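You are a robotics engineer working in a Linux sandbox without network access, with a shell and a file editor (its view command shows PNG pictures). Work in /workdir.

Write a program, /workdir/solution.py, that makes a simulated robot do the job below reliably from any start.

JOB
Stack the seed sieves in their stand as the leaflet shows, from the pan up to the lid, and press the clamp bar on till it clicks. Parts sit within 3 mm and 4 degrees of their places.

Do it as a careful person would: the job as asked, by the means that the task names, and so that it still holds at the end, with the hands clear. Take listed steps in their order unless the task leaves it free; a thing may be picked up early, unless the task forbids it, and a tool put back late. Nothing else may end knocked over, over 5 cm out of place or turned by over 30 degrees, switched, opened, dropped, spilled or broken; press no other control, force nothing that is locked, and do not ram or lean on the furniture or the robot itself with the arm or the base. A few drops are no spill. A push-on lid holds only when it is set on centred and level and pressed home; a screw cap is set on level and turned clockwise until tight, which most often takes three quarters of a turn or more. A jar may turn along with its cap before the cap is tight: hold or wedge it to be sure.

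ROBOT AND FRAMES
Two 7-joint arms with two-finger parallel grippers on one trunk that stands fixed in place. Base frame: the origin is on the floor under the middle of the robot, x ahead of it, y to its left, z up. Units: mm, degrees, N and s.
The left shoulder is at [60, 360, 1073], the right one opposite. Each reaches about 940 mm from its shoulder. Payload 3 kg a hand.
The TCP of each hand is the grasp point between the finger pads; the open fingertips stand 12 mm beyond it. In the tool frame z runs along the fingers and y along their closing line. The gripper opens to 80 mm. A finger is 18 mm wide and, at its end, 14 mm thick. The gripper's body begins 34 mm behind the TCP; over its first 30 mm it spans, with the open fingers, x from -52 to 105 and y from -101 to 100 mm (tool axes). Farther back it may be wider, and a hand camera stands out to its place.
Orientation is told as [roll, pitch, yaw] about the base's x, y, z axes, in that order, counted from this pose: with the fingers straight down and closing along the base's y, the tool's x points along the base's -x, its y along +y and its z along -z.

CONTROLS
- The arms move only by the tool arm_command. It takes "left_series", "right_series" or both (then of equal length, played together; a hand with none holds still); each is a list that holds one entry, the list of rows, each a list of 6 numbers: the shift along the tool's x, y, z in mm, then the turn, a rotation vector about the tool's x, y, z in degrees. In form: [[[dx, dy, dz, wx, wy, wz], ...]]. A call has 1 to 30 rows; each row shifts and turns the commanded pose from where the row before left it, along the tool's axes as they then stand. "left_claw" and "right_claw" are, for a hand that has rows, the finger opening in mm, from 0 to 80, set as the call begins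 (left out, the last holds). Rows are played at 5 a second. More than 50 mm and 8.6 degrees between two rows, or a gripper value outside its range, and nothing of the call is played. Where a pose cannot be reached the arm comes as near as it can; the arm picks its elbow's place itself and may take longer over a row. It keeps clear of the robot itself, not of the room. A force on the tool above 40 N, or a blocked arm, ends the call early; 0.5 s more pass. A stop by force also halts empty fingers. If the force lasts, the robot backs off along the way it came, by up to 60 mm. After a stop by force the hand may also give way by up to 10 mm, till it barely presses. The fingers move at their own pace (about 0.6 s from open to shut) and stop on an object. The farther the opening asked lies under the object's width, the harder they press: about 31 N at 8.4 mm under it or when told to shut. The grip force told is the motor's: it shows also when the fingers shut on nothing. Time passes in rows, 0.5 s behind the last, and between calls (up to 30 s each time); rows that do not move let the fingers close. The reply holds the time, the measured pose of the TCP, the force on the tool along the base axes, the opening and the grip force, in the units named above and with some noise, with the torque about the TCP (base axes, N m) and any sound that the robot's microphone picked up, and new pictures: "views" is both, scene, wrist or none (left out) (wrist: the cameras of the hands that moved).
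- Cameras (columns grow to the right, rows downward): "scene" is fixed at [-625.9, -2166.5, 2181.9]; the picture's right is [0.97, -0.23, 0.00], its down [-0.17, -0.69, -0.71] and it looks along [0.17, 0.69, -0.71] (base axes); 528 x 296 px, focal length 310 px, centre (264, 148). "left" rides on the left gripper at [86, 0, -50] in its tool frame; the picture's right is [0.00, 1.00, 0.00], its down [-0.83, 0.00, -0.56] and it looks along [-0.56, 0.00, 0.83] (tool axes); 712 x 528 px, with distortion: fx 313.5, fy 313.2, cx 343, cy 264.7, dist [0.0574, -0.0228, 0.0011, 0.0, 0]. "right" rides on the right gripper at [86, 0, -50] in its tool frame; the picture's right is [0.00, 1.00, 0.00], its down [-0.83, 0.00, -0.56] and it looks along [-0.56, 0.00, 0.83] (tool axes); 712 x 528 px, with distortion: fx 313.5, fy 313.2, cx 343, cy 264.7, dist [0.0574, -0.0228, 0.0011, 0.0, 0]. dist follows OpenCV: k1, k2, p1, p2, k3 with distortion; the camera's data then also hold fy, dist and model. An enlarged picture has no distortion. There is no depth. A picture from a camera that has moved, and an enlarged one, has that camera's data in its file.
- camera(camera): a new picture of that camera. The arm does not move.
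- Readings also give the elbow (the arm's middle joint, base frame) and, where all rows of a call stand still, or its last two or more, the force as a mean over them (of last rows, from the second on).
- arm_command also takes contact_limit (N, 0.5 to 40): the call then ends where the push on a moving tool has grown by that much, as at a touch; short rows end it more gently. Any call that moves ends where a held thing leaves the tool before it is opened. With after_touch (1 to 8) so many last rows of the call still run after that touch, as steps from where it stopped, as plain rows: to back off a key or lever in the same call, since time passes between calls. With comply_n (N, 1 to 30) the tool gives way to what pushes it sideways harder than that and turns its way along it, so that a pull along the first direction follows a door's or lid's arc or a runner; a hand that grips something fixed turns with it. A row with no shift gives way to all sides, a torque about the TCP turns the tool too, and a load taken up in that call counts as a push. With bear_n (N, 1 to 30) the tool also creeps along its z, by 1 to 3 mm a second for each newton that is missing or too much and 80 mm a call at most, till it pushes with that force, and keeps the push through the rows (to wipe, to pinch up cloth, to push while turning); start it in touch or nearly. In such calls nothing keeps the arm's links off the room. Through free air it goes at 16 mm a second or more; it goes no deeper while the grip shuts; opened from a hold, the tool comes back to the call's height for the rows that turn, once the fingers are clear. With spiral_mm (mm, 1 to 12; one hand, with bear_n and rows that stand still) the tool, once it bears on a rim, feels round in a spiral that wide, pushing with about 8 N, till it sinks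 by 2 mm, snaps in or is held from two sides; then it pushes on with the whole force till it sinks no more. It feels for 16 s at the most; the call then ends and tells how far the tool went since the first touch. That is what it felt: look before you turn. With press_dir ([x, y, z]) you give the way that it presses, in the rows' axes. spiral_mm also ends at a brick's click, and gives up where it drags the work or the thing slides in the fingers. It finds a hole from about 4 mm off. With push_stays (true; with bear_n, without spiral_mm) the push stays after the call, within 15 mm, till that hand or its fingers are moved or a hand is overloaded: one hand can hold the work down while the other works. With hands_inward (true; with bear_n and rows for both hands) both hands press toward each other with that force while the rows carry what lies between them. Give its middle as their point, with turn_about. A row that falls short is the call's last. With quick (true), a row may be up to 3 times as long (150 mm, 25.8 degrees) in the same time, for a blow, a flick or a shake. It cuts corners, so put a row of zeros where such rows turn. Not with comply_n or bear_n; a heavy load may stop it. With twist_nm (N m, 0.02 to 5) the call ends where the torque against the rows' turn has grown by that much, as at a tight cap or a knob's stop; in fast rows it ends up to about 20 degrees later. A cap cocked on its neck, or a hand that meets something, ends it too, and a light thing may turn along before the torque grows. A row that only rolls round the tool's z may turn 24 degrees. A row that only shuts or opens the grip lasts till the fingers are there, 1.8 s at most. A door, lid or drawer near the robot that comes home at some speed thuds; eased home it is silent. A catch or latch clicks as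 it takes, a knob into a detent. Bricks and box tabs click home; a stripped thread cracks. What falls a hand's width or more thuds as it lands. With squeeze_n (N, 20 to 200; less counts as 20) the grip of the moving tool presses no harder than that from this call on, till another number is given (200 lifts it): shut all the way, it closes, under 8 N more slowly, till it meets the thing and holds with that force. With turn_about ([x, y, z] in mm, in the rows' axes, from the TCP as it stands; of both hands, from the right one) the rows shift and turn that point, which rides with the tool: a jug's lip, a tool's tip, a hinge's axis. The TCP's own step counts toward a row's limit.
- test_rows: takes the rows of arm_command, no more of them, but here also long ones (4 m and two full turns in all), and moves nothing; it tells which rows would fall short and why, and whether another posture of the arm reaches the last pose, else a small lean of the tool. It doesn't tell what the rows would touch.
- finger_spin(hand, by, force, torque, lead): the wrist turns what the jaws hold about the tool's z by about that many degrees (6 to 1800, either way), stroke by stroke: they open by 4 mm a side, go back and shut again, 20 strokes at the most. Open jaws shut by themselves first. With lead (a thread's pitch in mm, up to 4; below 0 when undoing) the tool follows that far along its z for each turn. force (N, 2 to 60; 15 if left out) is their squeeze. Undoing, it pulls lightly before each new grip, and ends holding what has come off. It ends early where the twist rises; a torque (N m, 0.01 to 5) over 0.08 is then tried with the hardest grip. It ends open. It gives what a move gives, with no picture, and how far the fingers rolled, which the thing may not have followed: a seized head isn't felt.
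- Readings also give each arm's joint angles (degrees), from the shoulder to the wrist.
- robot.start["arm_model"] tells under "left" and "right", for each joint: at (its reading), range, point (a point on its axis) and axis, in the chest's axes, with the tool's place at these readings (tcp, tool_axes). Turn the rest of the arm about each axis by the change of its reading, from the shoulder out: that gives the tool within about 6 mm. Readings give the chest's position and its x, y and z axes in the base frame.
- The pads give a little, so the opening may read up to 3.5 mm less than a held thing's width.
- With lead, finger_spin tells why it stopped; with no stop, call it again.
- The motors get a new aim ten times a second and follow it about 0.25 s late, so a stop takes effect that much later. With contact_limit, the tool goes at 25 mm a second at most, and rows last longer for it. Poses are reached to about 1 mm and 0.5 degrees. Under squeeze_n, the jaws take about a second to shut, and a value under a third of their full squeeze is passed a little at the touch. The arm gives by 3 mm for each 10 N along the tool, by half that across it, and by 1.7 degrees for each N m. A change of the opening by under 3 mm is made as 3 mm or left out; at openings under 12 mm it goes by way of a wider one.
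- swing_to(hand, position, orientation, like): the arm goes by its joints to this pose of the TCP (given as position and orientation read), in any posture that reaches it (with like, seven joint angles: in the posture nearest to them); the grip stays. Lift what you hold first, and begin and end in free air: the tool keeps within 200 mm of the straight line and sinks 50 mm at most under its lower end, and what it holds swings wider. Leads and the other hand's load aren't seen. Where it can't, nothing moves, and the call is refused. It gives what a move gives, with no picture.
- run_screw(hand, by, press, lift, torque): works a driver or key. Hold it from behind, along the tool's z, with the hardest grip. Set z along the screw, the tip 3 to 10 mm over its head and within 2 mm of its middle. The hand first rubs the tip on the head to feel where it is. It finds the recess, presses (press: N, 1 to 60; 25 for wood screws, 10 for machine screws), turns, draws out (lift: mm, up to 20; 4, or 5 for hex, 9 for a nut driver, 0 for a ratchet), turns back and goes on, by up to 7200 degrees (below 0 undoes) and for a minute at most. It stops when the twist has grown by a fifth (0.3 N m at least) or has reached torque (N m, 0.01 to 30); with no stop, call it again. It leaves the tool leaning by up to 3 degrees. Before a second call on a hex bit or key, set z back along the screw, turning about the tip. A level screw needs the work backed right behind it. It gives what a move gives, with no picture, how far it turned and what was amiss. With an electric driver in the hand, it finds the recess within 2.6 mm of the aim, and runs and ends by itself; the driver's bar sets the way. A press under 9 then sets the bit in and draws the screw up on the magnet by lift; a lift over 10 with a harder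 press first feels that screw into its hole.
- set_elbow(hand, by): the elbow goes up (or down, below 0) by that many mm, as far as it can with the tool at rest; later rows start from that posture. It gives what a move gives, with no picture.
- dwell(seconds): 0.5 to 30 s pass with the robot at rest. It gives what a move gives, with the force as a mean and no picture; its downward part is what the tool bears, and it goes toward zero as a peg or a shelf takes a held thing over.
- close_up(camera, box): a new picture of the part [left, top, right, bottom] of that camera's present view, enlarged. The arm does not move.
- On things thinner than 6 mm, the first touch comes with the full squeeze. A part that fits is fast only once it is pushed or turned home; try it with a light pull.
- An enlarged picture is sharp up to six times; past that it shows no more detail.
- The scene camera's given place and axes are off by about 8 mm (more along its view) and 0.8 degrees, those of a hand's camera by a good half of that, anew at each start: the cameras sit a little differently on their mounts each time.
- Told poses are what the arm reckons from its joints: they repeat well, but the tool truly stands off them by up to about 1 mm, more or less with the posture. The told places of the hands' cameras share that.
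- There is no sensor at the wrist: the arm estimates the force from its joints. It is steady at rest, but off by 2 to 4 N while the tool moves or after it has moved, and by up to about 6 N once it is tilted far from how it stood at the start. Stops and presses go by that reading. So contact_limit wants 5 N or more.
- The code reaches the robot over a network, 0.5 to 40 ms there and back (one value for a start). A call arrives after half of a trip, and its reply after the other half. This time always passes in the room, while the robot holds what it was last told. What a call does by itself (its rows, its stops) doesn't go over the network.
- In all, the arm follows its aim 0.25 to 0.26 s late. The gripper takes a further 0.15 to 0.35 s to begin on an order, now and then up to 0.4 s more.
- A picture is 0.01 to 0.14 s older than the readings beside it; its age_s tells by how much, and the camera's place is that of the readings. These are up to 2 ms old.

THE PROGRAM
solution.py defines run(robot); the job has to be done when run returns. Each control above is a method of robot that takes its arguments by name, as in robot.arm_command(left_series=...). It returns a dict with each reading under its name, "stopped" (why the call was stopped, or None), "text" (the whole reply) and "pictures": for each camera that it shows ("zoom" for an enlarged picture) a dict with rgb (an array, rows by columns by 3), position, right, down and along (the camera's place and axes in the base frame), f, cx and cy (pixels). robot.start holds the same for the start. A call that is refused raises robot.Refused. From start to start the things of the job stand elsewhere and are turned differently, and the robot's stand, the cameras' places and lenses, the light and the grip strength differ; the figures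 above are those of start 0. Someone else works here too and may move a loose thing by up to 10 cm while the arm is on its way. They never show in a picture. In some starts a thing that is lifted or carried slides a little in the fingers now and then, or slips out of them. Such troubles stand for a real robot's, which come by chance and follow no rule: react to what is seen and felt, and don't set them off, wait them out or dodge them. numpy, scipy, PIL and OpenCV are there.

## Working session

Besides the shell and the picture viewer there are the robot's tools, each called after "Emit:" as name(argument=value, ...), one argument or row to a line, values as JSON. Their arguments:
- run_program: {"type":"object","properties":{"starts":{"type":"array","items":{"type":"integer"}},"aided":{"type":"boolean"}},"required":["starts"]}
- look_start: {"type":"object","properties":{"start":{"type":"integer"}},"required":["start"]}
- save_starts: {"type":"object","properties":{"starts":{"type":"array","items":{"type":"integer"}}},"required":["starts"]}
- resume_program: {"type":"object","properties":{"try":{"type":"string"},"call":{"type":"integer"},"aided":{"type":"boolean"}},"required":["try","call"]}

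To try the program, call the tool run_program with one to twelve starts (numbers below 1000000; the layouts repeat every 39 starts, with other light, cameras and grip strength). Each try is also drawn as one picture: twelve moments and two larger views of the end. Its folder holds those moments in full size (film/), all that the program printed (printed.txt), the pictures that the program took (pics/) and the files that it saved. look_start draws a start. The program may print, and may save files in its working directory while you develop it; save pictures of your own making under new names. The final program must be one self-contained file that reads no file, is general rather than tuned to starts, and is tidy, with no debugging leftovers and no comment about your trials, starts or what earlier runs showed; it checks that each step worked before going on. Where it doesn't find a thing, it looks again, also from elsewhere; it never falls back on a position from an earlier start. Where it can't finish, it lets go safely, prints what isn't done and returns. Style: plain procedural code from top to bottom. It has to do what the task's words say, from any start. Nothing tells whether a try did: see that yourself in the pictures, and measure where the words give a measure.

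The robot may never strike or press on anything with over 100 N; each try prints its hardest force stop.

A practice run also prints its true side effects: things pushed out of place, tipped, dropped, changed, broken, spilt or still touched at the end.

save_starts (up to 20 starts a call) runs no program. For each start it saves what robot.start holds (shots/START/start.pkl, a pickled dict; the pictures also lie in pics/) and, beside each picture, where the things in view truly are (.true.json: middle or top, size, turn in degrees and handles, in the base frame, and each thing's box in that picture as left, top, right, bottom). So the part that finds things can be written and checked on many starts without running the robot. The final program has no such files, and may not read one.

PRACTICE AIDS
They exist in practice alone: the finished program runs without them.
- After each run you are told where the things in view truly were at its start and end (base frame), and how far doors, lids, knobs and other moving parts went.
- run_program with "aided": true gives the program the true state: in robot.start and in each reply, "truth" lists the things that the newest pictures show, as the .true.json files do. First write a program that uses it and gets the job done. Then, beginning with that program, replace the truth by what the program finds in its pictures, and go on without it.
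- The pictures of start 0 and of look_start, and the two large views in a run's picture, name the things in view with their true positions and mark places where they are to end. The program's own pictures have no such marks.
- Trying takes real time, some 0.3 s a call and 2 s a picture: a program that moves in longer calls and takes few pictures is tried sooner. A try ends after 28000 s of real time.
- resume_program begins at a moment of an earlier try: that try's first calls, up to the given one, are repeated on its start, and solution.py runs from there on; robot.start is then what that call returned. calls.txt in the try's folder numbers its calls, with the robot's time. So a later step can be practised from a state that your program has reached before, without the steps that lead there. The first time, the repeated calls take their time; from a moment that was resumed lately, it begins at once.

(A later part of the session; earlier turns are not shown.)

```bash
cd /workdir && cat src/d_plan.py
```

```text
# ---------------------------------------------------------------- planning

def shoulder(hand):
    return np.array([60.0, 360.0 * SIDE[hand], 1073.0])


def wrist_turn(hand, position, yaw):
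    """How far the last joint stands from the middle of its range."""
    return wrap(yaw - bearing(position - shoulder(hand)) + 45 * SIDE[hand])


def seat_of(job, name):
    """Where the middle of a part's underside belongs."""
    height = 167.0 if name == "bar" else BASE[2] + PITCH * STACK.index(name)
    return job["places"]["stand"]["centre"] + UP * height


def obstacles(job, but=None):
    """Points on everything that stands on the table."""
    def block(size, z, step):
        x, y = np.meshgrid(*[np.linspace(-side / 2, side / 2, int(side / step) + 2) for side in size[:2]])
        return np.column_stack([x.ravel(), y.ravel(), np.full(x.size, z)])

    ring, cloud = heading(np.arange(0.0, 360.0, 15.0)), [np.zeros((1, 3))]
    for name, place in job["places"].items():
        if name == "stand":
            points = [block(BASE, BASE[2], 10)] + [ring[::3] * (6 if z < 170 else 4) + [x, 0, z]
                                                   for x in (POST_OFFSET, -POST_OFFSET) for z in np.arange(POST_HEIGHT, 20, -16)]
        elif name == "leaflet":
            points = [block((LEAFLET[0] + 16, 0), z, 15) + [0, side * (8 + LEAFLET[1] / 2 * (1 - z / LEAFLET[2])), 0]
                      for side in (1, -1) for z in np.linspace(0, LEAFLET[2], 16)]
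        elif name == "bar":
            points = [block(BAR, BAR[2], 10)]
        else:
            points = [ring * RADIUS + UP * 9, ring * 10 + UP * HEIGHT] if name == "lid" else [ring * RADIUS + UP * HEIGHT]
        if name != but:
            cloud.append(place["centre"] + np.concatenate(points) @ turned(UP * (place["yaw"] or 0)).T)
    return np.unique(np.concatenate(cloud), axis=0)


def arm_links(hand, position, axes):
    """Wrist and forearm with the elbow up, as rods (start, end, radius), and how far the arm is from its limits."""
    root, knuckle = shoulder(hand), position - WRIST_BACK * axes[:, 2]
    forward, leaning = unit(knuckle - root), axes[2, 2] > -0.999
    for _ in range(4 if leaning else 1):
        wrist = knuckle - WRIST_OFFSET * unit(forward - axes[:, 2] * (forward @ axes[:, 2]))
        span = np.linalg.norm(wrist - root)
        along = (wrist - root) / span
        bend = np.arccos(min(1.0, (FOREARM ** 2 + span ** 2 - UPPER_ARM ** 2) / (2 * FOREARM * span))) + ELBOW_KINK
        forward = along * np.cos(bend) - unit(UP - along * along[2]) * np.sin(bend)
    left = np.cross(axes[:, 2], wrist - knuckle) / WRIST_OFFSET
    rods = [(knuckle, wrist, 51), (wrist - 10 * left, wrist + 80 * left, 50), (wrist, wrist - 384 * forward, 54),
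            (wrist + 80 * left, wrist + 20 * left - 220 * forward, 48)]
    longest = max(span, np.linalg.norm(wrist + UP * (TRANSIT - position[2]) - root))
    wrist_bend = np.degrees(np.arccos(forward @ axes[:, 2])) if leaning else 90.0
    from_other = np.linalg.norm((position - PARK * [1, -SIDE[hand], 1])[:2])
    return rods, min(UPPER_ARM + FOREARM - longest, span - 270, wrist_bend - 20, from_other - 270)


def room(hand, position, yaw, pitch, opening, cloud):
    """The clearance of hand and forearm in a pose; below 0 if the arm cannot take that pose."""
    axes = tool_axes(yaw, pitch)
    rods, spare = arm_links(hand, position, axes)
    spare = min(spare, 150 - abs(wrist_turn(hand, position, yaw)))
    if spare < 0:
        return spare - 100
    least = min(50.0, LEAST_ROOM + spare)
    local = (cloud[np.linalg.norm(cloud - position, axis=1) < 240] - position) @ axes
    for middle, half, rounding in HAND + finger_boxes(opening):
        out = np.maximum(np.abs(local - middle) - half, 0)
        flat = np.maximum(np.hypot(out[:, 0], out[:, 1]) - rounding, 0)
        least = np.min(np.hypot(flat, out[:, 2]), initial=least)
    tall = cloud[cloud[:, 2] > rods[0][1][2] - 130]
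    for start, end, radius in rods:
        line = end - start
        nearest = start + np.clip((tall - start) @ line / (line @ line), 0, 1)[:, None] * line
        least = np.min(np.linalg.norm(tall - nearest, axis=1) - radius, initial=least)
    return least


def grip_point(name, centre, yaw, pitch):
    """A leaning hand grips a little higher and, to reach farther, short of a round part's middle."""
    short = 0.0 if name in ("lid", "bar") else min(8.0, pitch / 5)
    return centre + UP * (GRIPS[name][0] + min(pitch, 35) / 10) + heading(yaw) * short


def grip_room(name, hand, centre, yaw, pitch, cloud):
    return min(AMPLE_ROOM, room(hand, grip_point(name, centre, yaw, pitch), yaw, pitch, GRIPS[name][2], cloud))


def ways_in(job, name):
    """The most upright ways for a hand to bring a part to its seat: (room, hand, yaw, pitch).

    A sieve is held so that the hand's camera sees its label.
    """
    stand = job["places"]["stand"]
    yaws = stand["yaw"] + np.arange(0.0, 360.0, 180.0 if name == "bar" else 3.0)
    if name in SIEVES:
        yaws = yaws[np.abs(wrap(yaws + 180 - stand["yaw"] - job["front"])) < 62]
    cloud = obstacles(job, but=name)
    for pitch in (0.0, 10.0, 20.0, 30.0):
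        ways = [(grip_room(name, hand, seat_of(job, name), yaw, pitch, cloud), hand, yaw, pitch)
                for hand in SIDE for yaw in yaws]
        ways = [way for way in ways if way[0] >= LEAST_ROOM]
        if ways:
            return ways
    return []


def direct_plan(job, name, place, ways, cloud, least):
    """The roomiest way to take a part from a place straight to its seat, or None."""
    plans = []
    for hand, pitch in {(way[1], way[3]) for way in ways}:
        own = sorted((way for way in ways if way[1] == hand), reverse=True)
        if name in SIEVES:
            turn = place["label"] - job["places"]["stand"]["yaw"] - job["front"]
            pairs = [(way, way[2] + turn) for way in own]
        else:
            yaws = place["yaw"] + np.array([0.0, 180.0]) if name == "bar" else np.arange(0.0, 360.0, 10.0)
            pairs = [(min(own, key=lambda way: abs(wrap(way[2] - yaw)) / 90 - way[0]), yaw) for yaw in yaws]
        for way, yaw in pairs:
            free = grip_room(name, hand, place["centre"], yaw, pitch, cloud)
            merit = min(free, way[0]) + (free + way[0]) / 10 + (hand == job["hand"]) - abs(wrap(way[2] - yaw)) / 400
            if free >= least:
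                plans.append({"merit": merit, "hand": hand, "pitch": pitch, "take": yaw, "put": way[2], "spot": None})
    return max(plans, key=lambda plan: plan["merit"], default=None)


def open_spots(job, name, cloud):
    """Spots of bare table with room for a part, the most open first."""
    free = cv2.distanceTransform((job["bare"] > 0.6).astype(np.uint8), cv2.DIST_L2, 5)[::10, ::10].ravel() * CELL
    spots = np.column_stack([GRID[::10, ::10].reshape(-1, 2), np.full(len(free), TABLE)])
    spots, free = spots[free > 40], free[free > 40]
    gap = np.array([np.hypot(*(cloud - spot)[:, :2].T).min() for spot in spots])
    reach = np.max([np.hypot(*(spots - shoulder(hand))[:, :2].T) for hand in SIDE], axis=0)
    order = np.argsort(np.maximum(reach, 700) / 5 - np.minimum(gap, 120) - np.minimum(free, 60))
    return [spots[k] for k in order if min(gap[k], free[k] + 10) > (90 if name == "bar" else 50)]


def moved_place(place, centre, turn):
    moved = {"centre": centre.copy(), "yaw": None if place["yaw"] is None else place["yaw"] + turn}
    if "label" in place:
        moved.update(label=place["label"] + turn, marks=np.roll(place["marks"], round(turn)) / 4)
    return moved


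def staging_plan(job, name, place, ways, cloud, least):
    """A way to move a part to an open spot from which it can go straight to its seat, or None."""
    yaws = place["yaw"] + np.array([0.0, 180.0]) if name == "bar" else np.arange(0.0, 360.0, 6.0)
    takes = [(grip_room(name, hand, place["centre"], yaw, pitch, cloud), hand, yaw, pitch)
             for hand in SIDE for pitch in np.arange(0.0, 46.0, 5.0) for yaw in yaws]
    takes = [way for way in takes if way[0] >= least]
    if not takes:
        return None
    _, hand, take, pitch = max(takes, key=lambda way: way[0] - way[3] / 6 + (way[1] == job["hand"]) / 2
                               + np.cos(np.radians(way[2] - bearing(shoulder(way[1]) - place["centre"]))) / 4)
    plans, ways = [], sorted(ways, reverse=True)[:12]
    for spot in open_spots(job, name, cloud)[:150]:
        for turn in np.arange(-160.0, 161.0, 20.0) if pitch < 12 else np.arange(-40.0, 41.0, 20.0):
            free = grip_room(name, hand, spot, take + turn, pitch, cloud)
            after = free > 9 and direct_plan(job, name, moved_place(place, spot, turn), ways, cloud, 9)
            if after:
                merit = after["merit"] + free / 3 - abs(turn) / 100 - len(plans) / 20
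                plans.append({"merit": merit, "hand": hand, "pitch": pitch, "take": take, "put": take + turn, "spot": spot})
        if len(plans) > 12:
            break
    return max(plans, key=lambda plan: plan["merit"], default=None)


def shove_plan(job, place, ways, cloud, least, shoves=1):
    """A push with the fingertips that slides the bar to where the hand can straddle it, or None."""
    table = cv2.morphologyEx((job["bare"] > 0.6).astype(np.uint8), cv2.MORPH_CLOSE, np.ones((31, 31), np.uint8))
    inland = cv2.distanceTransform(table, cv2.DIST_L2, 5) * CELL
    low = cloud[cloud[:, 2] < TABLE + 30]

    def leeway(centre):
        out = np.abs((low - centre) @ turned(UP * place["yaw"]))[:, :2] - np.array(BAR[:2]) / 2
        column, row = ((centre[:2] - GRID[0, 0]) / CELL).astype(int)
        return min(out.max(1).min(), inland[row, column] - 35)

    plans, stops = [], []
    for quarter in range(4):
        way = heading(place["yaw"] + 90.0 * quarter)
        opening, back = (50.0, BAR[1] / 2 + 16) if quarter % 2 else (0.0, BAR[0] / 2 + 22)
        start = place["centre"] + UP * 16 - way * back
        pushers = [(AMPLE_ROOM, hand, place["yaw"] + side, pitch) for hand in SIDE for side in (90, -90) for pitch in (0.0, 14.0, -14.0)]
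        for distance in np.arange(0.0, 250.0, 12.0):
            end, centre = start + way * (distance + 7 * (distance > 0)), place["centre"] + way * distance
            pushers = [(min(free, room(hand, end, yaw, pitch, opening, cloud)), hand, yaw, pitch) for free, hand, yaw, pitch in pushers]
            pushers = [pusher for pusher in pushers if pusher[0] >= least]
            if not pushers or leeway(centre) < min(5, leeway(place["centre"])):
                break
            free, hand, yaw, pitch = max(pushers, key=lambda pusher: pusher[0] - abs(pusher[3]) / 7 + (pusher[1] == job["hand"]) / 2)
            after = direct_plan(job, "bar", moved_place(place, centre, 0), ways, cloud, least)
            plan = {"merit": free - abs(pitch) / 7 - distance / 25, "hand": hand, "take": yaw, "pitch": pitch,
                    "opening": opening, "start": start, "end": end, "spot": centre}
            if after and distance > 0:
                plans.append(dict(plan, merit=plan["merit"] + after["merit"]))
            elif distance > 0 and distance % 24 == 0:
                stops.append(plan)
    if not plans and shoves > 1:
        for plan in sorted(stops, key=lambda plan: -plan["merit"]):
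            if shove_plan(job, moved_place(place, plan["spot"], 0), ways, cloud, least, shoves - 1):
                return plan
    return max(plans, key=lambda plan: plan["merit"], default=None)


def plan_for(job, name):
    """The next move for a part, with a wide margin if there is a way, else with a narrow one."""
    place, ways, cloud = job["places"][name], ways_in(job, name), obstacles(job, but=name)
    for least in (2 * LEAST_ROOM, LEAST_ROOM, 1.0) if ways else ():
        plan = (direct_plan(job, name, place, ways, cloud, least)
                or name == "bar" and shove_plan(job, place, ways, cloud, least, 2)
                or staging_plan(job, name, place, ways, cloud, least))
        if plan:
            return plan
    return None
```

```bash
cd /workdir && cat src/e_act.py
```

```text
# ---------------------------------------------------------------- moving

def stance(job, hand):
    """Position, yaw and pitch of a hand."""
    position, axes = tool_pose(job["now"], hand)
    yaw = bearing(axes[:, 1]) - 90
    return position, yaw, np.degrees(np.arcsin(-axes[:, 2] @ heading(yaw)))


def rows_to(job, hand, goal, step):
    """Rows along a straight line to a stance; the wrist turns the way round that its range allows."""
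    first, last = [np.array([*position, wrist_turn(hand, position, yaw), pitch])
                   for position, yaw, pitch in (stance(job, hand), goal)]
    for count in range(int(np.linalg.norm((last - first)[:3]) / step) + 1, 1000):
        poses = [tool_pose(job["now"], hand)]
        poses += [(at[:3], tool_axes(at[3] - wrist_turn(hand, at[:3], 0.0), at[4]))
                  for at in np.linspace(first, last, count + 1)[1:]]
        rows = np.array([[*(end - start) @ axes, *Rotation.from_matrix(axes.T @ after).as_rotvec(degrees=True)]
                         for (start, axes), (end, after) in zip(poses, poses[1:])])
        if np.linalg.norm(rows[:, 3:], axis=1).max() < 8.3:
            return rows.tolist()


def play(job, hand, rows, opening=None, **options):
    """Play rows, and tell whether they were stopped. Raises RuntimeError if the held part is gone."""
    if opening is not None:
        options[hand + "_claw"] = float(opening)
    for first in range(0, len(rows), 30):
        job["now"] = job["robot"].arm_command(**{hand + "_series": [rows[first:first + 30]]}, **options)
        if job["held"] and job["now"][hand + "_gripper_width"] < GRIPS[job["held"]["name"]][1] - 8:
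            job["held"] = None
            raise RuntimeError("it slipped out of the fingers")
        if job["now"]["stopped"]:
            return True
    return False


def move(job, hand, position, yaw, pitch, step=45.0, **options):
    return play(job, hand, rows_to(job, hand, (np.array(position, float), yaw, pitch), step), **options)


def settle(job, hand, position, yaw, pitch, within=0.7, **options):
    """Go to a stance that is close by, and make up for what the arm falls short."""
    for _ in range(4):
        at, now_yaw, now_pitch = stance(job, hand)
        if max(np.linalg.norm(at - position), abs(wrap(now_yaw - yaw)), abs(now_pitch - pitch)) < within:
            return
        move(job, hand, position, yaw, pitch, step=10.0, **options)
    if np.linalg.norm(stance(job, hand)[0] - position) > within + 3:
        raise RuntimeError("the hand did not get there")


def feel_to(job, hand, position, yaw, pitch):
    """Go among the things on the table, slowly, so that an unexpected touch stops the hand."""
    for _ in range(2):
        if not move(job, hand, position, yaw, pitch, contact_limit=9.0):
            return
    raise RuntimeError("something is in the hand's way")


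def rise(job, hand, height=TRANSIT):
    position, yaw, pitch = stance(job, hand)
    if position[2] < height - 3:
        move(job, hand, [*position[:2], height], yaw, pitch, step=25.0)


def lift_elbow(job, hand):
    """The plans count on an elbow that stands over the line from shoulder to hand."""
    aside = heading(bearing(stance(job, hand)[0] - shoulder(hand)) + 90)
    if abs((job["now"][hand + "_elbow"] - shoulder(hand)) @ aside) > 40:
        job["now"] = job["robot"].set_elbow(hand=hand, by=100)


def park(job, hand):
    spot = PARK * [1, SIDE[hand], 1]
    if np.linalg.norm(stance(job, hand)[0] - spot) > 20:
        rise(job, hand, TRANSIT + 60)
        move(job, hand, spot, -90.0 * SIDE[hand], 0.0)


def travel(job, hand, position, yaw, pitch, opening=None):
    """Go over everything on the table to a stance above a position, with the other hand out of the way."""
    job["hand"], above = hand, np.array([*position[:2], TRANSIT])
    park(job, "right" if hand == "left" else "left")
    at, now_yaw, now_pitch = stance(job, hand)
    if max(np.linalg.norm((at - above)[:2]), abs(wrap(now_yaw - yaw)), abs(now_pitch - pitch)) > 4:
        rise(job, hand)
        move(job, hand, above + UP * 40 * (at[2] > TRANSIT + 50), yaw, pitch, step=35.0, opening=opening)
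        lift_elbow(job, hand)
        settle(job, hand, above, yaw, pitch, within=1.5)
    elif opening is not None and abs(job["now"][hand + "_gripper_width"] - opening) > 2:
        set_jaws(job, hand, opening)


def set_jaws(job, hand, opening):
    play(job, hand, [[0.0] * 6], opening)
    return job["now"][hand + "_gripper_width"]


# ---------------------------------------------------------------- looking

def look(job, hand):
    return make_view({**job["now"], **job["robot"].camera(camera=hand)}, hand, job["mounts"][hand])


def note_label(place, marks):
    place["marks"] = place.get("marks", 0) + marks
    place["label"], place["sharpness"] = label_of(place["marks"])


def survey(job):
    """Find the stand, the leaflet and the parts that are still to be stacked; look from more places if one is missing."""
    loose = [name for name in PARTS if name not in job["seated"]]
    views, places = [], {}
    for outlooks in (OUTLOOKS, MORE_OUTLOOKS):
        for hand in sorted(SIDE, key=lambda hand: hand != job["hand"]):
            park(job, "right" if hand == "left" else "left")
            rise(job, hand, TRANSIT + 60)
            for (x, y, z), yaw, pitch in outlooks:
                move(job, hand, (x, y * SIDE[hand], z), yaw * SIDE[hand], pitch, opening=80)
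                views.append(look(job, hand))
            job["hand"] = hand
        if not job["sights"]:
            locate(views, job["mounts"], [], STACK, 12)
        places, sights = locate(views, job["mounts"], job["sights"], loose + ["stand"], 5)
        if len(places) > len(loose):
            break
    job["sights"] += sights
    if "stand" not in places:
        raise RuntimeError("the stand is not to be seen")
    for name in set(SIEVES) & set(places):
        note_label(places[name], sum(wall_marks(view, name, places[name]["centre"], np.eye(3)) for view in views))
    places["leaflet"] = find_leaflet(views)[0]
    job.update(places=places, bare=bare_table(views))
    for name in job["seated"]:
        places[name] = {"centre": seat_of(job, name), "yaw": None}


def inspect(job, hand, name):
    """Look closely at a part before it is taken, and correct its place."""
    view, place = look(job, hand), job["places"][name]
    fitted, quality = fit_upright(view, name, place, 8)
    if quality < 0.65:
        raise RuntimeError("it is not where it was")
    if np.linalg.norm(fitted["centre"] - place["centre"]) < 5:
        job["sights"].append(sight_of(view, place, fitted))
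        adjust(job["mounts"], job["sights"])
    else:
        place.pop("marks", None)
    fitted = fit_upright(view, name, fitted, 3)[0]
    job["places"][name] = place = dict(place, centre=np.append(fitted["centre"][:2], place["centre"][2]), yaw=fitted["yaw"])
    if name in SIEVES:
        note_label(place, wall_marks(view, name, fitted["centre"], np.eye(3)))


def look_at_held(job, hand):
    """Measure how the part sits in the fingers. Gives the view, with that part blanked out."""
    view, held = look(job, hand), job["held"]
    name, (position, axes) = held["name"], tool_pose(job["now"], hand)
    centre, own, quality = max((fit(view, name, position + axes @ held["centre"], axes @ held["axes"], slack)
                                for slack in ([2, 2, 2, 0, 2, 0], [4, 2, 4, 0, 6, 0], [12, 2, 12, 0, 20, 0])), key=lambda found: found[2])
    if quality < 0.4:
        raise RuntimeError("it has shifted in the fingers")
    held.update(centre=(centre - position) @ axes, axes=axes.T @ own)
    if name in SIEVES:
        note_label(held, wall_marks(view, name, centre, own))
    blank_out(view, name, centre, own)
    return view


# ---------------------------------------------------------------- handling

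def approach(job, name):
    """Bring an open hand over a part, planning anew until a close look bears the plan out."""
    plan = None
    for _ in range(5):
        place = job["places"][name]
        fresh = plan_for(job, name)
        if fresh is None:
            raise RuntimeError("no hand can get at it")
        if plan and fresh["hand"] == plan["hand"] and abs(wrap(fresh["take"] - plan["take"])) + abs(fresh["pitch"] - plan["pitch"]) < 20:
            return fresh
        plan = fresh
        hand, yaw, pitch = plan["hand"], plan["take"], plan["pitch"]
        over = plan.get("start", grip_point(name, place["centre"], yaw, pitch)) + UP * LOOK_HEIGHT
        travel(job, hand, over, yaw, pitch, opening=plan.get("opening", GRIPS[name][2]))
        feel_to(job, hand, over, yaw, pitch)
        inspect(job, hand, name)
    return plan_for(job, name)


def reach_down(job, hand, point, yaw, pitch, opening):
    travel(job, hand, point, yaw, pitch, opening)
    feel_to(job, hand, point + UP * 25, yaw, pitch)
    settle(job, hand, point + UP * 25, yaw, pitch, within=1.2)
    feel_to(job, hand, point, yaw, pitch)


def shove(job, plan):
    """Slide a part over the table with the fingertips."""
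    hand, yaw, pitch = plan["hand"], plan["take"], plan["pitch"]
    reach_down(job, hand, plan["start"], yaw, pitch, plan["opening"])
    feel_to(job, hand, plan["end"], yaw, pitch)
    feel_to(job, hand, plan["end"] - 4 * unit(plan["end"] - plan["start"]), yaw, pitch)
    rise(job, hand)
    job["places"] = None


def take(job, name, plan):
    hand, yaw, pitch, place = plan["hand"], plan["take"], plan["pitch"], job["places"][name]
    _, width, opening = GRIPS[name]
    reach_down(job, hand, grip_point(name, place["centre"], yaw, pitch), yaw, pitch, opening)
    if fit_upright(look(job, hand), name, place, 4)[1] < 0.4:
        raise RuntimeError("it is not between the fingers")
    if abs(set_jaws(job, hand, 0) - width) > 4:
        set_jaws(job, hand, opening)
        raise RuntimeError("the fingers did not close on it")
    position, axes = tool_pose(job["now"], hand)
    job["held"] = {"name": name, "centre": (place["centre"] - position) @ axes * [1, 0, 1], "axes": axes.T @ turned(UP * yaw),
                   "from": (position, yaw, pitch)}
    if name in SIEVES:
        note_label(job["held"], np.roll(place["marks"], -round(yaw)) / 4)
    rise(job, hand)


def level_stance(held, centre, yaw):
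    """The stance in which the held part is level, with its underside at centre."""
    up = held["axes"][:, 2]
    pitch = np.degrees(np.arctan2(up[0], -up[2]))
    return centre - tool_axes(yaw, pitch) @ held["centre"], yaw, pitch


def touch_down(job, hand, centre, yaw):
    """Lower the held part till it rests. Gives how far above centre it did."""
    position, yaw, pitch = level_stance(job["held"], centre, yaw)
    for _ in range(2):
        move(job, hand, position - UP * 4, yaw, pitch, step=1.5, contact_limit=6.0)
        left = stance(job, hand)[0][2] - position[2]
        if left < 2 or job["now"][hand + "_ft_force"][2] > 4:
            break
    return left


def let_go(job, hand):
    name, job["held"] = job["held"]["name"], None
    set_jaws(job, hand, GRIPS[name][2])
    rise(job, hand, stance(job, hand)[0][2] + LOOK_HEIGHT)


def set_down(job, hand, spot, yaw):
    """Stand the held part on the table."""
    held = job["held"]
    position, yaw, pitch = level_stance(held, spot, yaw)
    travel(job, hand, position, yaw, pitch)
    feel_to(job, hand, position + UP * 30, yaw, pitch)
    look_at_held(job, hand)
    feel_to(job, hand, *level_stance(held, spot + UP * 7, yaw))
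    touch_down(job, hand, spot, yaw)
    job["places"][held["name"]] = place = {"centre": spot.copy(), "yaw": yaw if held["name"] == "bar" else None}
    if "marks" in held:
        note_label(place, np.roll(held["marks"], round(yaw)) / 4)
    let_go(job, hand)


def check_stand(job, view):
    """Make sure that the stand is where it was, and let the view add to what is known of it."""
    stand = job["places"]["stand"]
    fitted, quality = fit_upright(view, "base" if job["seated"] else "stand", stand, 6)
    if quality < 0.4 or np.linalg.norm((fitted["centre"] - stand["centre"])[:2]) > 7:
        raise RuntimeError("the stand is not where it was")
    job["sights"].append(sight_of(view, stand, fitted))
    adjust(job["mounts"], job["sights"])


def seat_seen(job, view, name):
    """Where to seat a part: in the one below, and as near to the stand's axis as the play between them allows."""
    seat, stand = seat_of(job, name), job["places"]["stand"]
    fitted, quality = fit_upright(view, "base" if job["seated"] else "stand", stand, 3)
    if quality > 0.5:
        seat[:2] = fitted["centre"][:2]
    if name in ("pan", "bar"):
        return seat
    below = job["seated"][-1]
    fitted, quality = fit_upright(view, below, job["places"][below], 4)
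    if quality < 0.35:
        raise RuntimeError("its seat is not to be seen")
    off = (fitted["centre"] - seat) * [1, 1, 0]
    return seat + off * ramp(1.0 / np.linalg.norm(off), 1.0, 0.0)


def line_up(job, hand, name, yaw, gap):
    """Hold the part level at a gap over its seat, going by views that show both. Gives the seat and the yaw."""
    held, stand = job["held"], job["places"]["stand"]
    seat = seat_of(job, name)
    feel_to(job, hand, *level_stance(held, seat + UP * (gap + 8), yaw))
    for _ in range(3):
        view = look_at_held(job, hand)
        seat = seat_seen(job, view, name)
        if name in SIEVES:
            yaw = stand["yaw"] + job["front"] - held["label"]
        goal = level_stance(held, seat + UP * gap, yaw)
        if room(hand, *level_stance(held, seat, yaw), GRIPS[name][2], obstacles(job, but=name)) < 0:
            raise RuntimeError("the hand has no room to seat it")
        position, now_yaw, now_pitch = stance(job, hand)
        settle(job, hand, *goal, contact_limit=9.0)
        if max(np.linalg.norm((goal[0] - position)[:2]), abs(wrap(now_yaw - yaw)) / 2, abs(now_pitch - goal[2]) / 2) < 2.5:
            break
    return seat, yaw


def nest(job, hand, name, yaw):
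    """Lower the held part into the one below."""
    for _ in range(3):
        seat, yaw = line_up(job, hand, name, yaw, SPIGOT + 4)
        if touch_down(job, hand, seat, yaw) < SPIGOT / 2:
            return
    raise RuntimeError("it does not go in")


def clamp(job, hand, yaw):
    """Lower the bar on to the pins and press it until it clicks."""
    for _ in range(3):
        seat, yaw = line_up(job, hand, "bar", yaw, 21)
        if touch_down(job, hand, seat + UP * 4, yaw) < 8:
            play(job, hand, [[0.0] * 6] * 8, bear_n=30.0, press_dir=(-UP @ tool_pose(job["now"], hand)[1]).tolist())
            if "snap" in str(job["now"].get("heard")):
                return
    raise RuntimeError("it does not click")


def check_seated(job, hand, name):
    """Look at a part that has been let go on the stack."""
    view, seat = look(job, hand), seat_of(job, name)
    yaw = job["places"]["stand"]["yaw"] if name == "bar" else None
    job["places"][name] = place = {"centre": seat, "yaw": yaw}
    centre, axes, quality = fit(view, name, seat, turned(UP * (yaw or 0)), [3, 3, 4, 3, 3, 0])
    if quality < 0.55:
        raise RuntimeError("it is not on the stack")
    if name in SIEVES:
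        note_label(place, wall_marks(view, name, centre, axes))
        if abs(wrap(place["label"] - job["places"]["stand"]["yaw"] - job["front"])) > 3.5:
            return False
    return np.linalg.norm((centre - seat)[:2]) < 4 and centre[2] - seat[2] < 3


def fit_part(job, name):
    """Make the next move for a part; tells whether it is in its place after that."""
    if name not in job["places"]:
        raise RuntimeError("it is not to be seen")
    plan = approach(job, name)
    if "start" in plan:
        shove(job, plan)
        return False
    hand, yaw = plan["hand"], plan["put"]
    take(job, name, plan)
    if plan["spot"] is not None:
        set_down(job, hand, plan["spot"], yaw)
        return False
    travel(job, hand, *level_stance(job["held"], seat_of(job, name), yaw))
    check_stand(job, look_at_held(job, hand))
    if name == "bar":
        clamp(job, hand, yaw)
    else:
        nest(job, hand, name, yaw)
    let_go(job, hand)
    return check_seated(job, hand, name)


def put_back(job):
    """Return the held part to where it was taken from."""
    hand, (position, yaw, pitch) = job["hand"], job["held"]["from"]
    travel(job, hand, position, yaw, pitch)
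    move(job, hand, position + UP * 15, yaw, pitch, contact_limit=7.0)
    move(job, hand, position - UP * 3, yaw, pitch, step=2.0, contact_limit=6.0)
    let_go(job, hand)


def choose_front(job):
    """The long side of the stand to which most labels can be turned in one go."""
    def merit(front):
        trial = dict(job, front=front)
        ways = {name: ways_in(trial, name) for name in SIEVES if name in job["places"]}
        return sum(5 * bool(own) + bool(direct_plan(trial, name, job["places"][name], own, obstacles(job, but=name), 2 * LEAST_ROOM))
                   for name, own in ways.items())

    return max((90.0, -90.0), key=merit)


def run(robot):
    job = {"robot": robot, "now": robot.start, "hand": "left", "held": None, "seated": [], "front": None,
           "places": None, "mounts": {hand: np.zeros(6) for hand in SIDE}, "sights": []}
    for hand in SIDE:
        rise(job, hand, PARK[2] - 20)
    moves = 0
    while len(job["seated"]) < len(PARTS) and moves < 10:
        name = PARTS[len(job["seated"])]
        moves += 1
        try:
            if job["held"]:
                put_back(job)
            if job["places"] is None:
                survey(job)
            job["front"] = job["front"] or choose_front(job)
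            if fit_part(job, name):
                job["seated"].append(name)
                moves = 0
        except (RuntimeError, robot.Refused) as trouble:
            print(f"{name}: {trouble}")
            job["places"] = None
    if job["held"]:
        put_back(job)
    for hand in SIDE:
        park(job, hand)
    left = PARTS[len(job["seated"]):]
    print("Not in place: " + ", ".join(left) if left else "The sieves are stacked and the bar has clicked home.")
```

```bash
cd /workdir && cat dev/debug.py dev/data.py
```

```text
# ======== development appendix
import pickle as _pk, time as _time, traceback as _tb
_D = {'f': None, 'job': None, 'T': {}, 'views': []}
_N = {'seed pan': 'pan', 'sieve lid': 'lid', 'clamp bar': 'bar', 'sieve stand': 'stand', 'leaflet': 'leaflet', **{c + ' sieve': c for c in SIEVES}}
def _fmt(v):
    if isinstance(v, np.ndarray): return '[' + ' '.join(f'{x:.1f}' for x in v.ravel()[:9]) + ']'
    if isinstance(v, (float, np.floating)): return f'{v:.2f}'
    if isinstance(v, dict): return '{' + ' '.join(f'{k}={_fmt(x)}' for k, x in v.items() if k not in ('marks', 'axes', 'from')) + '}'
    if isinstance(v, (list, tuple)): return '(' + ' '.join(_fmt(x) for x in v) + ')'
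    return str(v)
def _log(*a):
    t = _D['job']['now'].get('clock', 0) if _D['job'] else 0
    _D['f'].write(f'{t:6.1f} ' + ' '.join(_fmt(x) for x in a) + '\n'); _D['f'].flush()
class _Robot:
    def __init__(s, r): s.r = r; s.start = r.start; s.Refused = r.Refused; s.n = 0
    def __getattr__(s, k):
        def call(**kw):
            s.n += 1
            try: rep = getattr(s.r, k)(**kw)
            except s.Refused as e: _log('REFUSED', k, e); raise
            for t in rep.get('truth') or []:
                if t['name'] in _N: _D['T'][_N[t['name']]] = t
            if k == 'arm_command':
                h = 'left' if 'left_series' in kw else 'right'
                o = {a: b for a, b in kw.items() if 'series' not in a}
                _log(f'      #{s.n}', h[0], len(kw[h + '_series'][0]), o if o else '', '->', np.array(rep[h + '_position']), np.array(rep[h + '_orientation']), 'F', np.array(rep[h + '_ft_force']), 'w', rep[h + '_gripper_width'], (rep['stopped'] or '')[:90], rep.get('heard') or '', 'elbow', np.round(rep[h + '_elbow']).astype(int).tolist())
            elif k == 'set_elbow':
                h = kw['hand']; _log(f'      #{s.n} elbow', rep[h + '_elbow'], rep[h + '_joint angles'], rep[h + '_position'], rep['stopped'])
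            elif k == 'camera':
                h = kw['camera']; now = {**_D['job']['now'], **rep}
                pic = dict(rep['pictures'][h]); pic['rgb'] = cv2.imencode('.jpg', pic['rgb'], [cv2.IMWRITE_JPEG_QUALITY, 97, cv2.IMWRITE_JPEG_SAMPLING_FACTOR, cv2.IMWRITE_JPEG_SAMPLING_FACTOR_444])[1]
                with open('views.pkl', 'ab') as f:
                    _pk.dump(dict(n=s.n, hand=h, reading={**{a: b for a, b in now.items() if a.startswith(h)}, 'pictures': {h: pic}}, mount=_D['job']['mounts'][h].copy(), truth=rep.get('truth'),
                              held=_D['job']['held'], places=_D['job']['places'], seated=_D['job']['seated'], by=[x.name for x in _tb.extract_stack()[-5:-2]]), f)
                _log(f'      #{s.n} picture', h)
            return rep
        return call
def _err(name, centre):
    t = _D['T'].get('stand' if name == 'base' else name)
    return '' if t is None else 'err' + _fmt(np.array([centre[0] - t['centre'][0], centre[1] - t['centre'][1], centre[2] - t['foot_top_z'][0]])) + f" true yaw {t['yaw']} tilt {t['tilt']}"
def _wrap(name, after):
    inner = globals()[name]
    def outer(*a, **k):
        t0 = _time.process_time()
        if a and isinstance(a[0], dict) and 'robot' in a[0] and _D['job'] is None: _D['job'] = a[0]
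        try: r = inner(*a, **k)
        except RuntimeError as e: _log('!!', name, e); raise
        if after: after(r, _time.process_time() - t0, *a, **k)
        return r
    globals()[name] = outer
def _after_survey(r, dt, job):
    _log('survey', dt, job['mounts'])
    for n, p in job['places'].items(): _log('   ', n, p, _err(n, p['centre']))
    _pk.dump({k: v for k, v in job.items() if k in ('places', 'bare', 'hand', 'seated', 'front')}, open(f"survey{int(job['now']['clock'])}.pkl", 'wb'))
def _after_fit(r, dt, view, name, centre, axes, slack):
    if not any(x.name == 'locate' for x in _tb.extract_stack()):
        _log('   fit', name, r[0], 'moved', r[0] - centre, 'yaw', bearing(r[1][:, 0]), 'tilt', np.degrees(r[1][:2, 2]), 'q', r[2], _err(name, r[0]))
_wrap('rise', None)
_wrap('survey', _after_survey); _wrap('fit', _after_fit)
_wrap('plan_for', lambda r, dt, job, name: _log('PLAN', name, r, dt))
_wrap('note_label', lambda r, dt, place, marks: _log('   label', place['label'], 'sharp', f"{place['sharpness']:.3f}", 'this', label_of(marks)))
_wrap('inspect', lambda r, dt, job, hand, name: _log('inspect', name, job['places'][name], job['mounts'][hand]))
_wrap('touch_down', lambda r, dt, *a: _log('touch_down left', r))
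_wrap('look_at_held', lambda r, dt, job, hand: _log('   held', job['held']))
_wrap('check_seated', lambda r, dt, job, hand, name: _log('SEATED' if r else '!! not seated', name))
_wrap('choose_front', lambda r, dt, job: _log('front', r, dt))
_wrap('fit_part', None); _wrap('seat_seen', lambda r, dt, job, view, name: _log('   aim', r, _err('stand', r), 'consensus', _err('stand', job['places']['stand']['centre'])))
_run = run
def run(robot):
    _D['f'] = open('log.txt', 'w')
    try: _run(_Robot(robot))
    except Exception: _log(_tb.format_exc()); raise
    _log('END')
import pickle,glob,sys,numpy as np,cv2,importlib.util
from scipy.spatial.transform import Rotation as Rot
NAMES={'seed pan':'pan','sieve lid':'lid','clamp bar':'bar','sieve stand':'stand','leaflet':'leaflet',**{c+' sieve':c for c in 'blue green yellow orange red'.split()}}
def load(parts='a_head b_vision c_fit d_plan e_act'.split()):
    import types,os
    m=types.ModuleType('sol'); src=''.join(open(f'/workdir/src/{p}.py').read() for p in parts if os.path.exists(f'/workdir/src/{p}.py'))
    open('/tmp/sol.py','w').write(src); exec(compile(src,'/tmp/sol.py','exec'),m.__dict__); return m
def reading(l,w=80):
    h=l['hand']; p,R=l['pose']
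    return {'pictures':{h:l['pic']},h+'_position':p,h+'_orientation':Rot.from_matrix(R@np.diag([-1.,1,-1])).as_euler('xyz',degrees=True),h+'_gripper_width':w}
def truth(L):
    T={}
    for l in L:
        for t in l['truth'] or []:
            if t['name'] in NAMES: T.setdefault(NAMES[t['name']],t)
    return T
SURVEYS=sorted(glob.glob('/workdir/runs/009_start*/log.pkl'))
def overlay(S,view,name,centre,axes,size=300,im=None,crop=True):
    eye=(S.camera_pose(view)[0]-centre)@axes; E=S.outline(name,eye)
    px,n,off,st,seen=S.find_edges(view,E,centre,axes,3)
    c=(px.min(0)+px.max(0))/2; r=(px.max(0)-px.min(0)).max()*.62+4; s=size/2/r
    rgb=view['picture']['rgb'][...,::-1].astype('f'); 
    M=np.array([[s,0,size/2-s*c[0]],[0,s,size/2-s*c[1]]]); im=cv2.warpAffine(rgb,M,(size,size),flags=cv2.INTER_CUBIC)
    im=(255*np.clip(im/max(np.percentile(im,97),1),0,1)**.7).astype('u1')
    for p,o,t,f in zip(px,off,st,seen):
        q=(p-c)*s+size/2
        if np.abs(q).max()<1e4: cv2.circle(im,(int(q[0]*16),int(q[1]*16)),16,(128,128,128) if not f else (0,255,0) if t>.5 and abs(o)<1.5 else (0,0,255),-1,cv2.LINE_AA,4)
    return im
def sheet(tiles,cols,f='view/m.png'):
    tiles=list(tiles)
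    while len(tiles)%cols: tiles.append(np.zeros_like(tiles[0]))
    cv2.imwrite(f,np.vstack([np.hstack(tiles[i:i+cols]) for i in range(0,len(tiles),cols)]))
from layouts import things
def layout(s):
    T={NAMES[k]:t for k,t in things(s).items() if k in NAMES}
    for f in glob.glob('runs/00[789]_start*/log.pkl'):
        if int(f.split('start')[1].split('/')[0])%39==s:
            for k,t in truth(pickle.load(open(f,'rb'))).items(): T.setdefault(k,t)
    return T
def views_of(run):
    out=[]
    with open(f'/workdir/runs/{run}/views.pkl','rb') as f:
        while True:
            try: v=pickle.load(f)
            except EOFError: return out
            v['T']={NAMES[t['name']]:t for t in v['truth'] or [] if t['name'] in NAMES}; out.append(v)
def view_of(S,v,mount=None):
    h=v['hand']; r=dict(v['reading']); pic=dict(r['pictures'][h]); pic['rgb']=cv2.imdecode(pic['rgb'],1); r['pictures']={h:pic}
    return S.make_view(r,h,v['mount'].copy() if mount is None else mount)
```

```bash
cd /workdir; cat dev/layouts.py dev/t_plan.py dev/t_bundle.py dev/t_held.py dev/elbows.py; nproc; free -g; ls view | head -50
```

```text
import json,pickle,numpy as np,cv2
def things(s):
    T={}
    for c in ('scene','left','right'):
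        for t in json.load(open(f'shots/{s}/pics/000_{c}.true.json'))['things']:
            T.setdefault(t['name'],t)
    return T
if __name__=='__main__':
    tiles=[]
    col={'blue sieve':(255,0,0),'green sieve':(0,160,0),'yellow sieve':(0,220,220),'orange sieve':(0,140,255),'red sieve':(0,0,255),'seed pan':(150,150,150),'sieve lid':(0,0,0)}
    for s in range(40):
        T=things(s); d=pickle.load(open(f'shots/{s}/start.pkl','rb'))
        print(s,'L',d['left_position'],'R',d['right_position'],'chest',d['chest position'])
        im=np.full((330,390,3),255,np.uint8)
        P=lambda x,y:(int(195-y*.3),int(345-x*.28-0))
        P=lambda x,y:(int(195-y*.28),int(350-x*.28))
        for k,t in T.items():
            print('    ',k,t['centre'],t['size'],t['yaw'],t['tilt'],t['foot_top_z'])
            x,y,_=t['centre']
            if k in col: cv2.circle(im,P(x,y),8,col[k],2)
            else:
                a=np.radians(t['yaw']);u=np.array([np.cos(a),np.sin(a)]);v=np.array([-u[1],u[0]])
                pts=[P(*(np.array([x,y])+i*u*t['size'][0]/2+j*v*t['size'][1]/2)) for i,j in((1,1),(1,-1),(-1,-1),(-1,1))]
                cv2.polylines(im,[np.array(pts)],True,(0,0,0),1)
                cv2.line(im,P(x,y),P(*(np.array([x,y])+u*60)),(0,0,255),1)
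        for h in('left','right'):
            cv2.drawMarker(im,P(*d[h+'_position'][:2]),(255,0,255),cv2.MARKER_CROSS,10)
        for y in(360,-360): cv2.circle(im,P(60,y),4,(0,0,0),-1)
        cv2.putText(im,str(s),(5,20),0,.7,(0,0,0),2);cv2.rectangle(im,(0,0),(389,329),(0,0,0))
        tiles.append(im)
    for k in range(2):
        cv2.imwrite(f'view/layouts{k}.png',np.vstack([np.hstack(tiles[k*20+i*5:k*20+i*5+5]) for i in range(4)]))
import sys,time; sys.path.insert(0,'/workdir/dev')
from data import *
from layouts import things
S=load(); np.set_printoptions(precision=0,suppress=True,linewidth=200)
tot=0
for s in map(int,sys.argv[1:]) if sys.argv[1:] else range(39):
    T=layout(s); t0=time.time()
    for front in (90,):
        P={k:dict(centre=np.array(t['centre'][:2]+[740.]),yaw=t['yaw'] if k in('bar','stand','leaflet') else None) for k,t in T.items()}
        for k in S.SIEVES:
            if k in P: P[k].update(label=T[k]['yaw']-90,marks=np.zeros(360))
        xy=np.array([p['centre'][:2] for k,p in P.items() if k!='leaflet']); lo,hi=xy.min(0)-20,xy.max(0)+20
        job=dict(places=P,front=front,hand='right',bare=((S.GRID>lo)&(S.GRID<hi)).all(-1)*1.)
        if 'leaflet' in P:
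            d=(S.GRID-P['leaflet']['centre'][:2])@S.turned(S.UP*P['leaflet']['yaw'])[:2,:2]; job['bare'][(abs(d)<[210,97]).all(-1)]=0
        o=[]
        for n in S.PARTS:
            if n not in P: o.append(n+'?'); continue
            r=n[:3]
            for k in range(3):
                p=S.plan_for(job,n)
                if p is None: r+=' NONE'; break
                if 'end' in p:
                    r+=f" shove {p['hand'][0]} p{p['pitch']:.0f} o{p['opening']:.0f} d{np.linalg.norm(p['end']-p['start']):.0f} m{p['merit']:.0f}"; P[n]=S.moved_place(P[n],p['spot'],0); continue
                job['hand']=p['hand']; fr=S.grip_room(n,p['hand'],P[n]['centre'],p['take'],p['pitch'],S.obstacles(job,n))
                r+=f" {p['hand'][0]}{fr:.0f}"+(f"p{p['pitch']:.0f}" if p['pitch'] else '')
                if p['spot'] is None: r+=f"/{S.grip_room(n,p['hand'],S.seat_of(job,n),p['put'],p['pitch'],S.obstacles(job,n)):.0f}"; break
                P[n]=S.moved_place(P[n],p['spot'],p['put']-p['take']); tot+=1
            P[n]=dict(centre=S.seat_of(job,n),yaw=P['stand']['yaw'] if n=='bar' else None); o.append(r)
        print(s,'|'.join(o),round(time.time()-t0))
print(tot)
import sys; sys.path.insert(0,'/workdir/dev')
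from data import *
from scipy.optimize import least_squares
S=load(); np.set_printoptions(precision=2,suppress=True,linewidth=200)
for run in sys.argv[1:]:
    obs=[]
    for v in views_of(run):
        view=view_of(S,v); raw=S.camera_pose(dict(view,mount=np.zeros(6))); eye,ax=S.camera_pose(view)
        held=v['held']['name'] if v['held'] else None
        if held:
            t=v['T'].get(held); h=v['held']; p,A=S.tool_pose(v['reading'],v['hand'])
            c,a,q=S.fit(view,held,p+A@h['centre'],A@h['axes'],[4,2,4,0,6,0])
            if t and q>.7 and t['tilt']<2: obs.append((v['hand'],held+'H',raw,(c-eye)@ax,np.array(t['centre'][:2]+[t['foot_top_z'][0]])))
            S.blank_out(view,held,c,a)
        for n,t in v['T'].items():
            if n in(held,'leaflet') or t['tilt']>1: continue
            if n in v['seated'][:-1] or (v['seated'] and n==v['seated'][-1] and 'check_seated' in v['by']): continue
            P=np.array(t['centre'][:2]+[t['foot_top_z'][0]]); m='base' if n=='stand' and (v['seated'] or 'check_seated' in v['by']) else n
            f,q=S.fit_upright(view,m,dict(centre=P,yaw=t['yaw'] if n in('bar','stand') else None),5)
            c,a,q=S.fit(view,m,f['centre'],S.turned(S.UP*(f['yaw'] or 0)),[5,5,20,0,0,2 if n in('bar','stand') else 0])
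            if q>.7: obs.append((v['hand'],m,raw,(c-eye)@ax,P))
    def res(x):
        out=[]
        for h,n,(e,A),ray,P in obs:
            m=x[6*(h=='right'):][:6]; r=(P-e-A@m[:3])@(A@S.turned(m[3:])); d=np.linalg.norm(ray)
            r=r*[1+x[12+(h=='right')]]*np.array([1,1,0])+r*[0,0,1]
            out.append(np.cross(r,ray/d)/(0.6+d/1000))
        return np.concatenate(out+[x[12:]*30])
    x=least_squares(res,np.zeros(14),loss='soft_l1').x
    print(run,x[:6],x[6:12],'f err %',100*x[12:],'rms',np.std(res(x)).round(2))
    np.save(f'/workdir/runs/{run}/mounts.npy',x[:12]); V=views_of(run); print('   first',[next(v for v in V[6:] if v['hand']==h)['mount'].round(1) for h in ('left','right')],'last',[[v for v in V if v['hand']==h][-1]['mount'].round(1) for h in ('left','right')])
    import collections; G=collections.defaultdict(list)
    for h,n,(e,A),ray,P in obs:
        m=x[6*(h=='right'):][:6]; r=(P-e-A@m[:3]); d=np.linalg.norm(r)
        G[('sieve'+n[-1]*(n[-1]=='H') if n.rstrip('H') in S.SIEVES else n,0 if d<180 else 1 if d<320 else 2)].append(100*(np.linalg.norm(ray)/d-1))
    print('  '.join(f'{k[0]}/{k[1]}: {np.median(g):.1f}±{np.std(g):.1f}({len(g)})' for k,g in sorted(G.items())))
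import sys; sys.path.insert(0,'/workdir/dev')
from data import *
S=load(); tiles=[]
V=views_of(sys.argv[1]); want=list(map(int,sys.argv[2:]))
for v in V:
    if v['held'] and (not want or v['n'] in want):
        view=view_of(S,v); h=v['held']; p,A=S.tool_pose(v['reading'],v['hand'])
        c,a,q=S.fit(view,h['name'],p+A@h['centre'],A@h['axes'],[4,2,4,0,6,0])
        print(v['n'],h['name'],round(q,2),v['reading'][v['hand']+'_elbow'],v['reading'][v['hand']+'_joint angles'])
        im=overlay(S,view,h['name'],c,a,330); cv2.putText(im,f"{v['n']} {q:.2f}",(3,15),0,.5,(0,255,255),1); tiles.append(im)
sheet(tiles,5)
import sys,re,numpy as np
prev={}
for l in open(f'/workdir/runs/{sys.argv[1]}/log.txt'):
    m=re.search(r'#(\d+) ([lr]) (\d+) (.*)-> \[(.*?)\] \[(.*?)\].*elbow \((.*?)\)',l)
    if m: n,h,rows,p,o,e=m[1],m[2],m[3],np.array(m[5].split(),float),np.array(m[6].split(),float),np.array(m[7].split(),float)
    else:
        m=re.search(r'#(\d+) (elbow|swing) \((.*?)\) \((.*?)\) \((.*?)\)',l)
        if not m: continue
        n,rows,e,p=m[1],m[2]+' '+m[4],np.array(m[3].split(),float),np.array(m[5].split(),float); o=[0,0,0]
        h=min('lr',key=lambda h:abs(np.linalg.norm(e-[60,360 if h=='l' else -360,1073])-326.5))
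    s=np.array([60,360 if h=='l' else -360]); d=(p[:2]-s)/np.linalg.norm(p[:2]-s); lat=(e[:2]-s)@[-d[1],d[0]]
    if abs(lat-prev.get(h,0))>float(sys.argv[2]) or len(rows)>3: print(n,h,rows,p.round(),'pitch',o[1],'yaw',o[2],'turn',round((o[2]-np.degrees(np.arctan2(d[1],d[0]))+(45 if h=='l' else -45)+180)%360-180),'lat',round(prev.get(h,0)),'->',round(lat),'elbow',e)
    prev[h]=lat
2
               total        used        free      shared  buff/cache   available
Mem:               3           0           3           0           0           3
Swap:              0           0           0
a.png
layouts0.png
layouts1.png
m.png
m1.png
m2.png
m3.png
```

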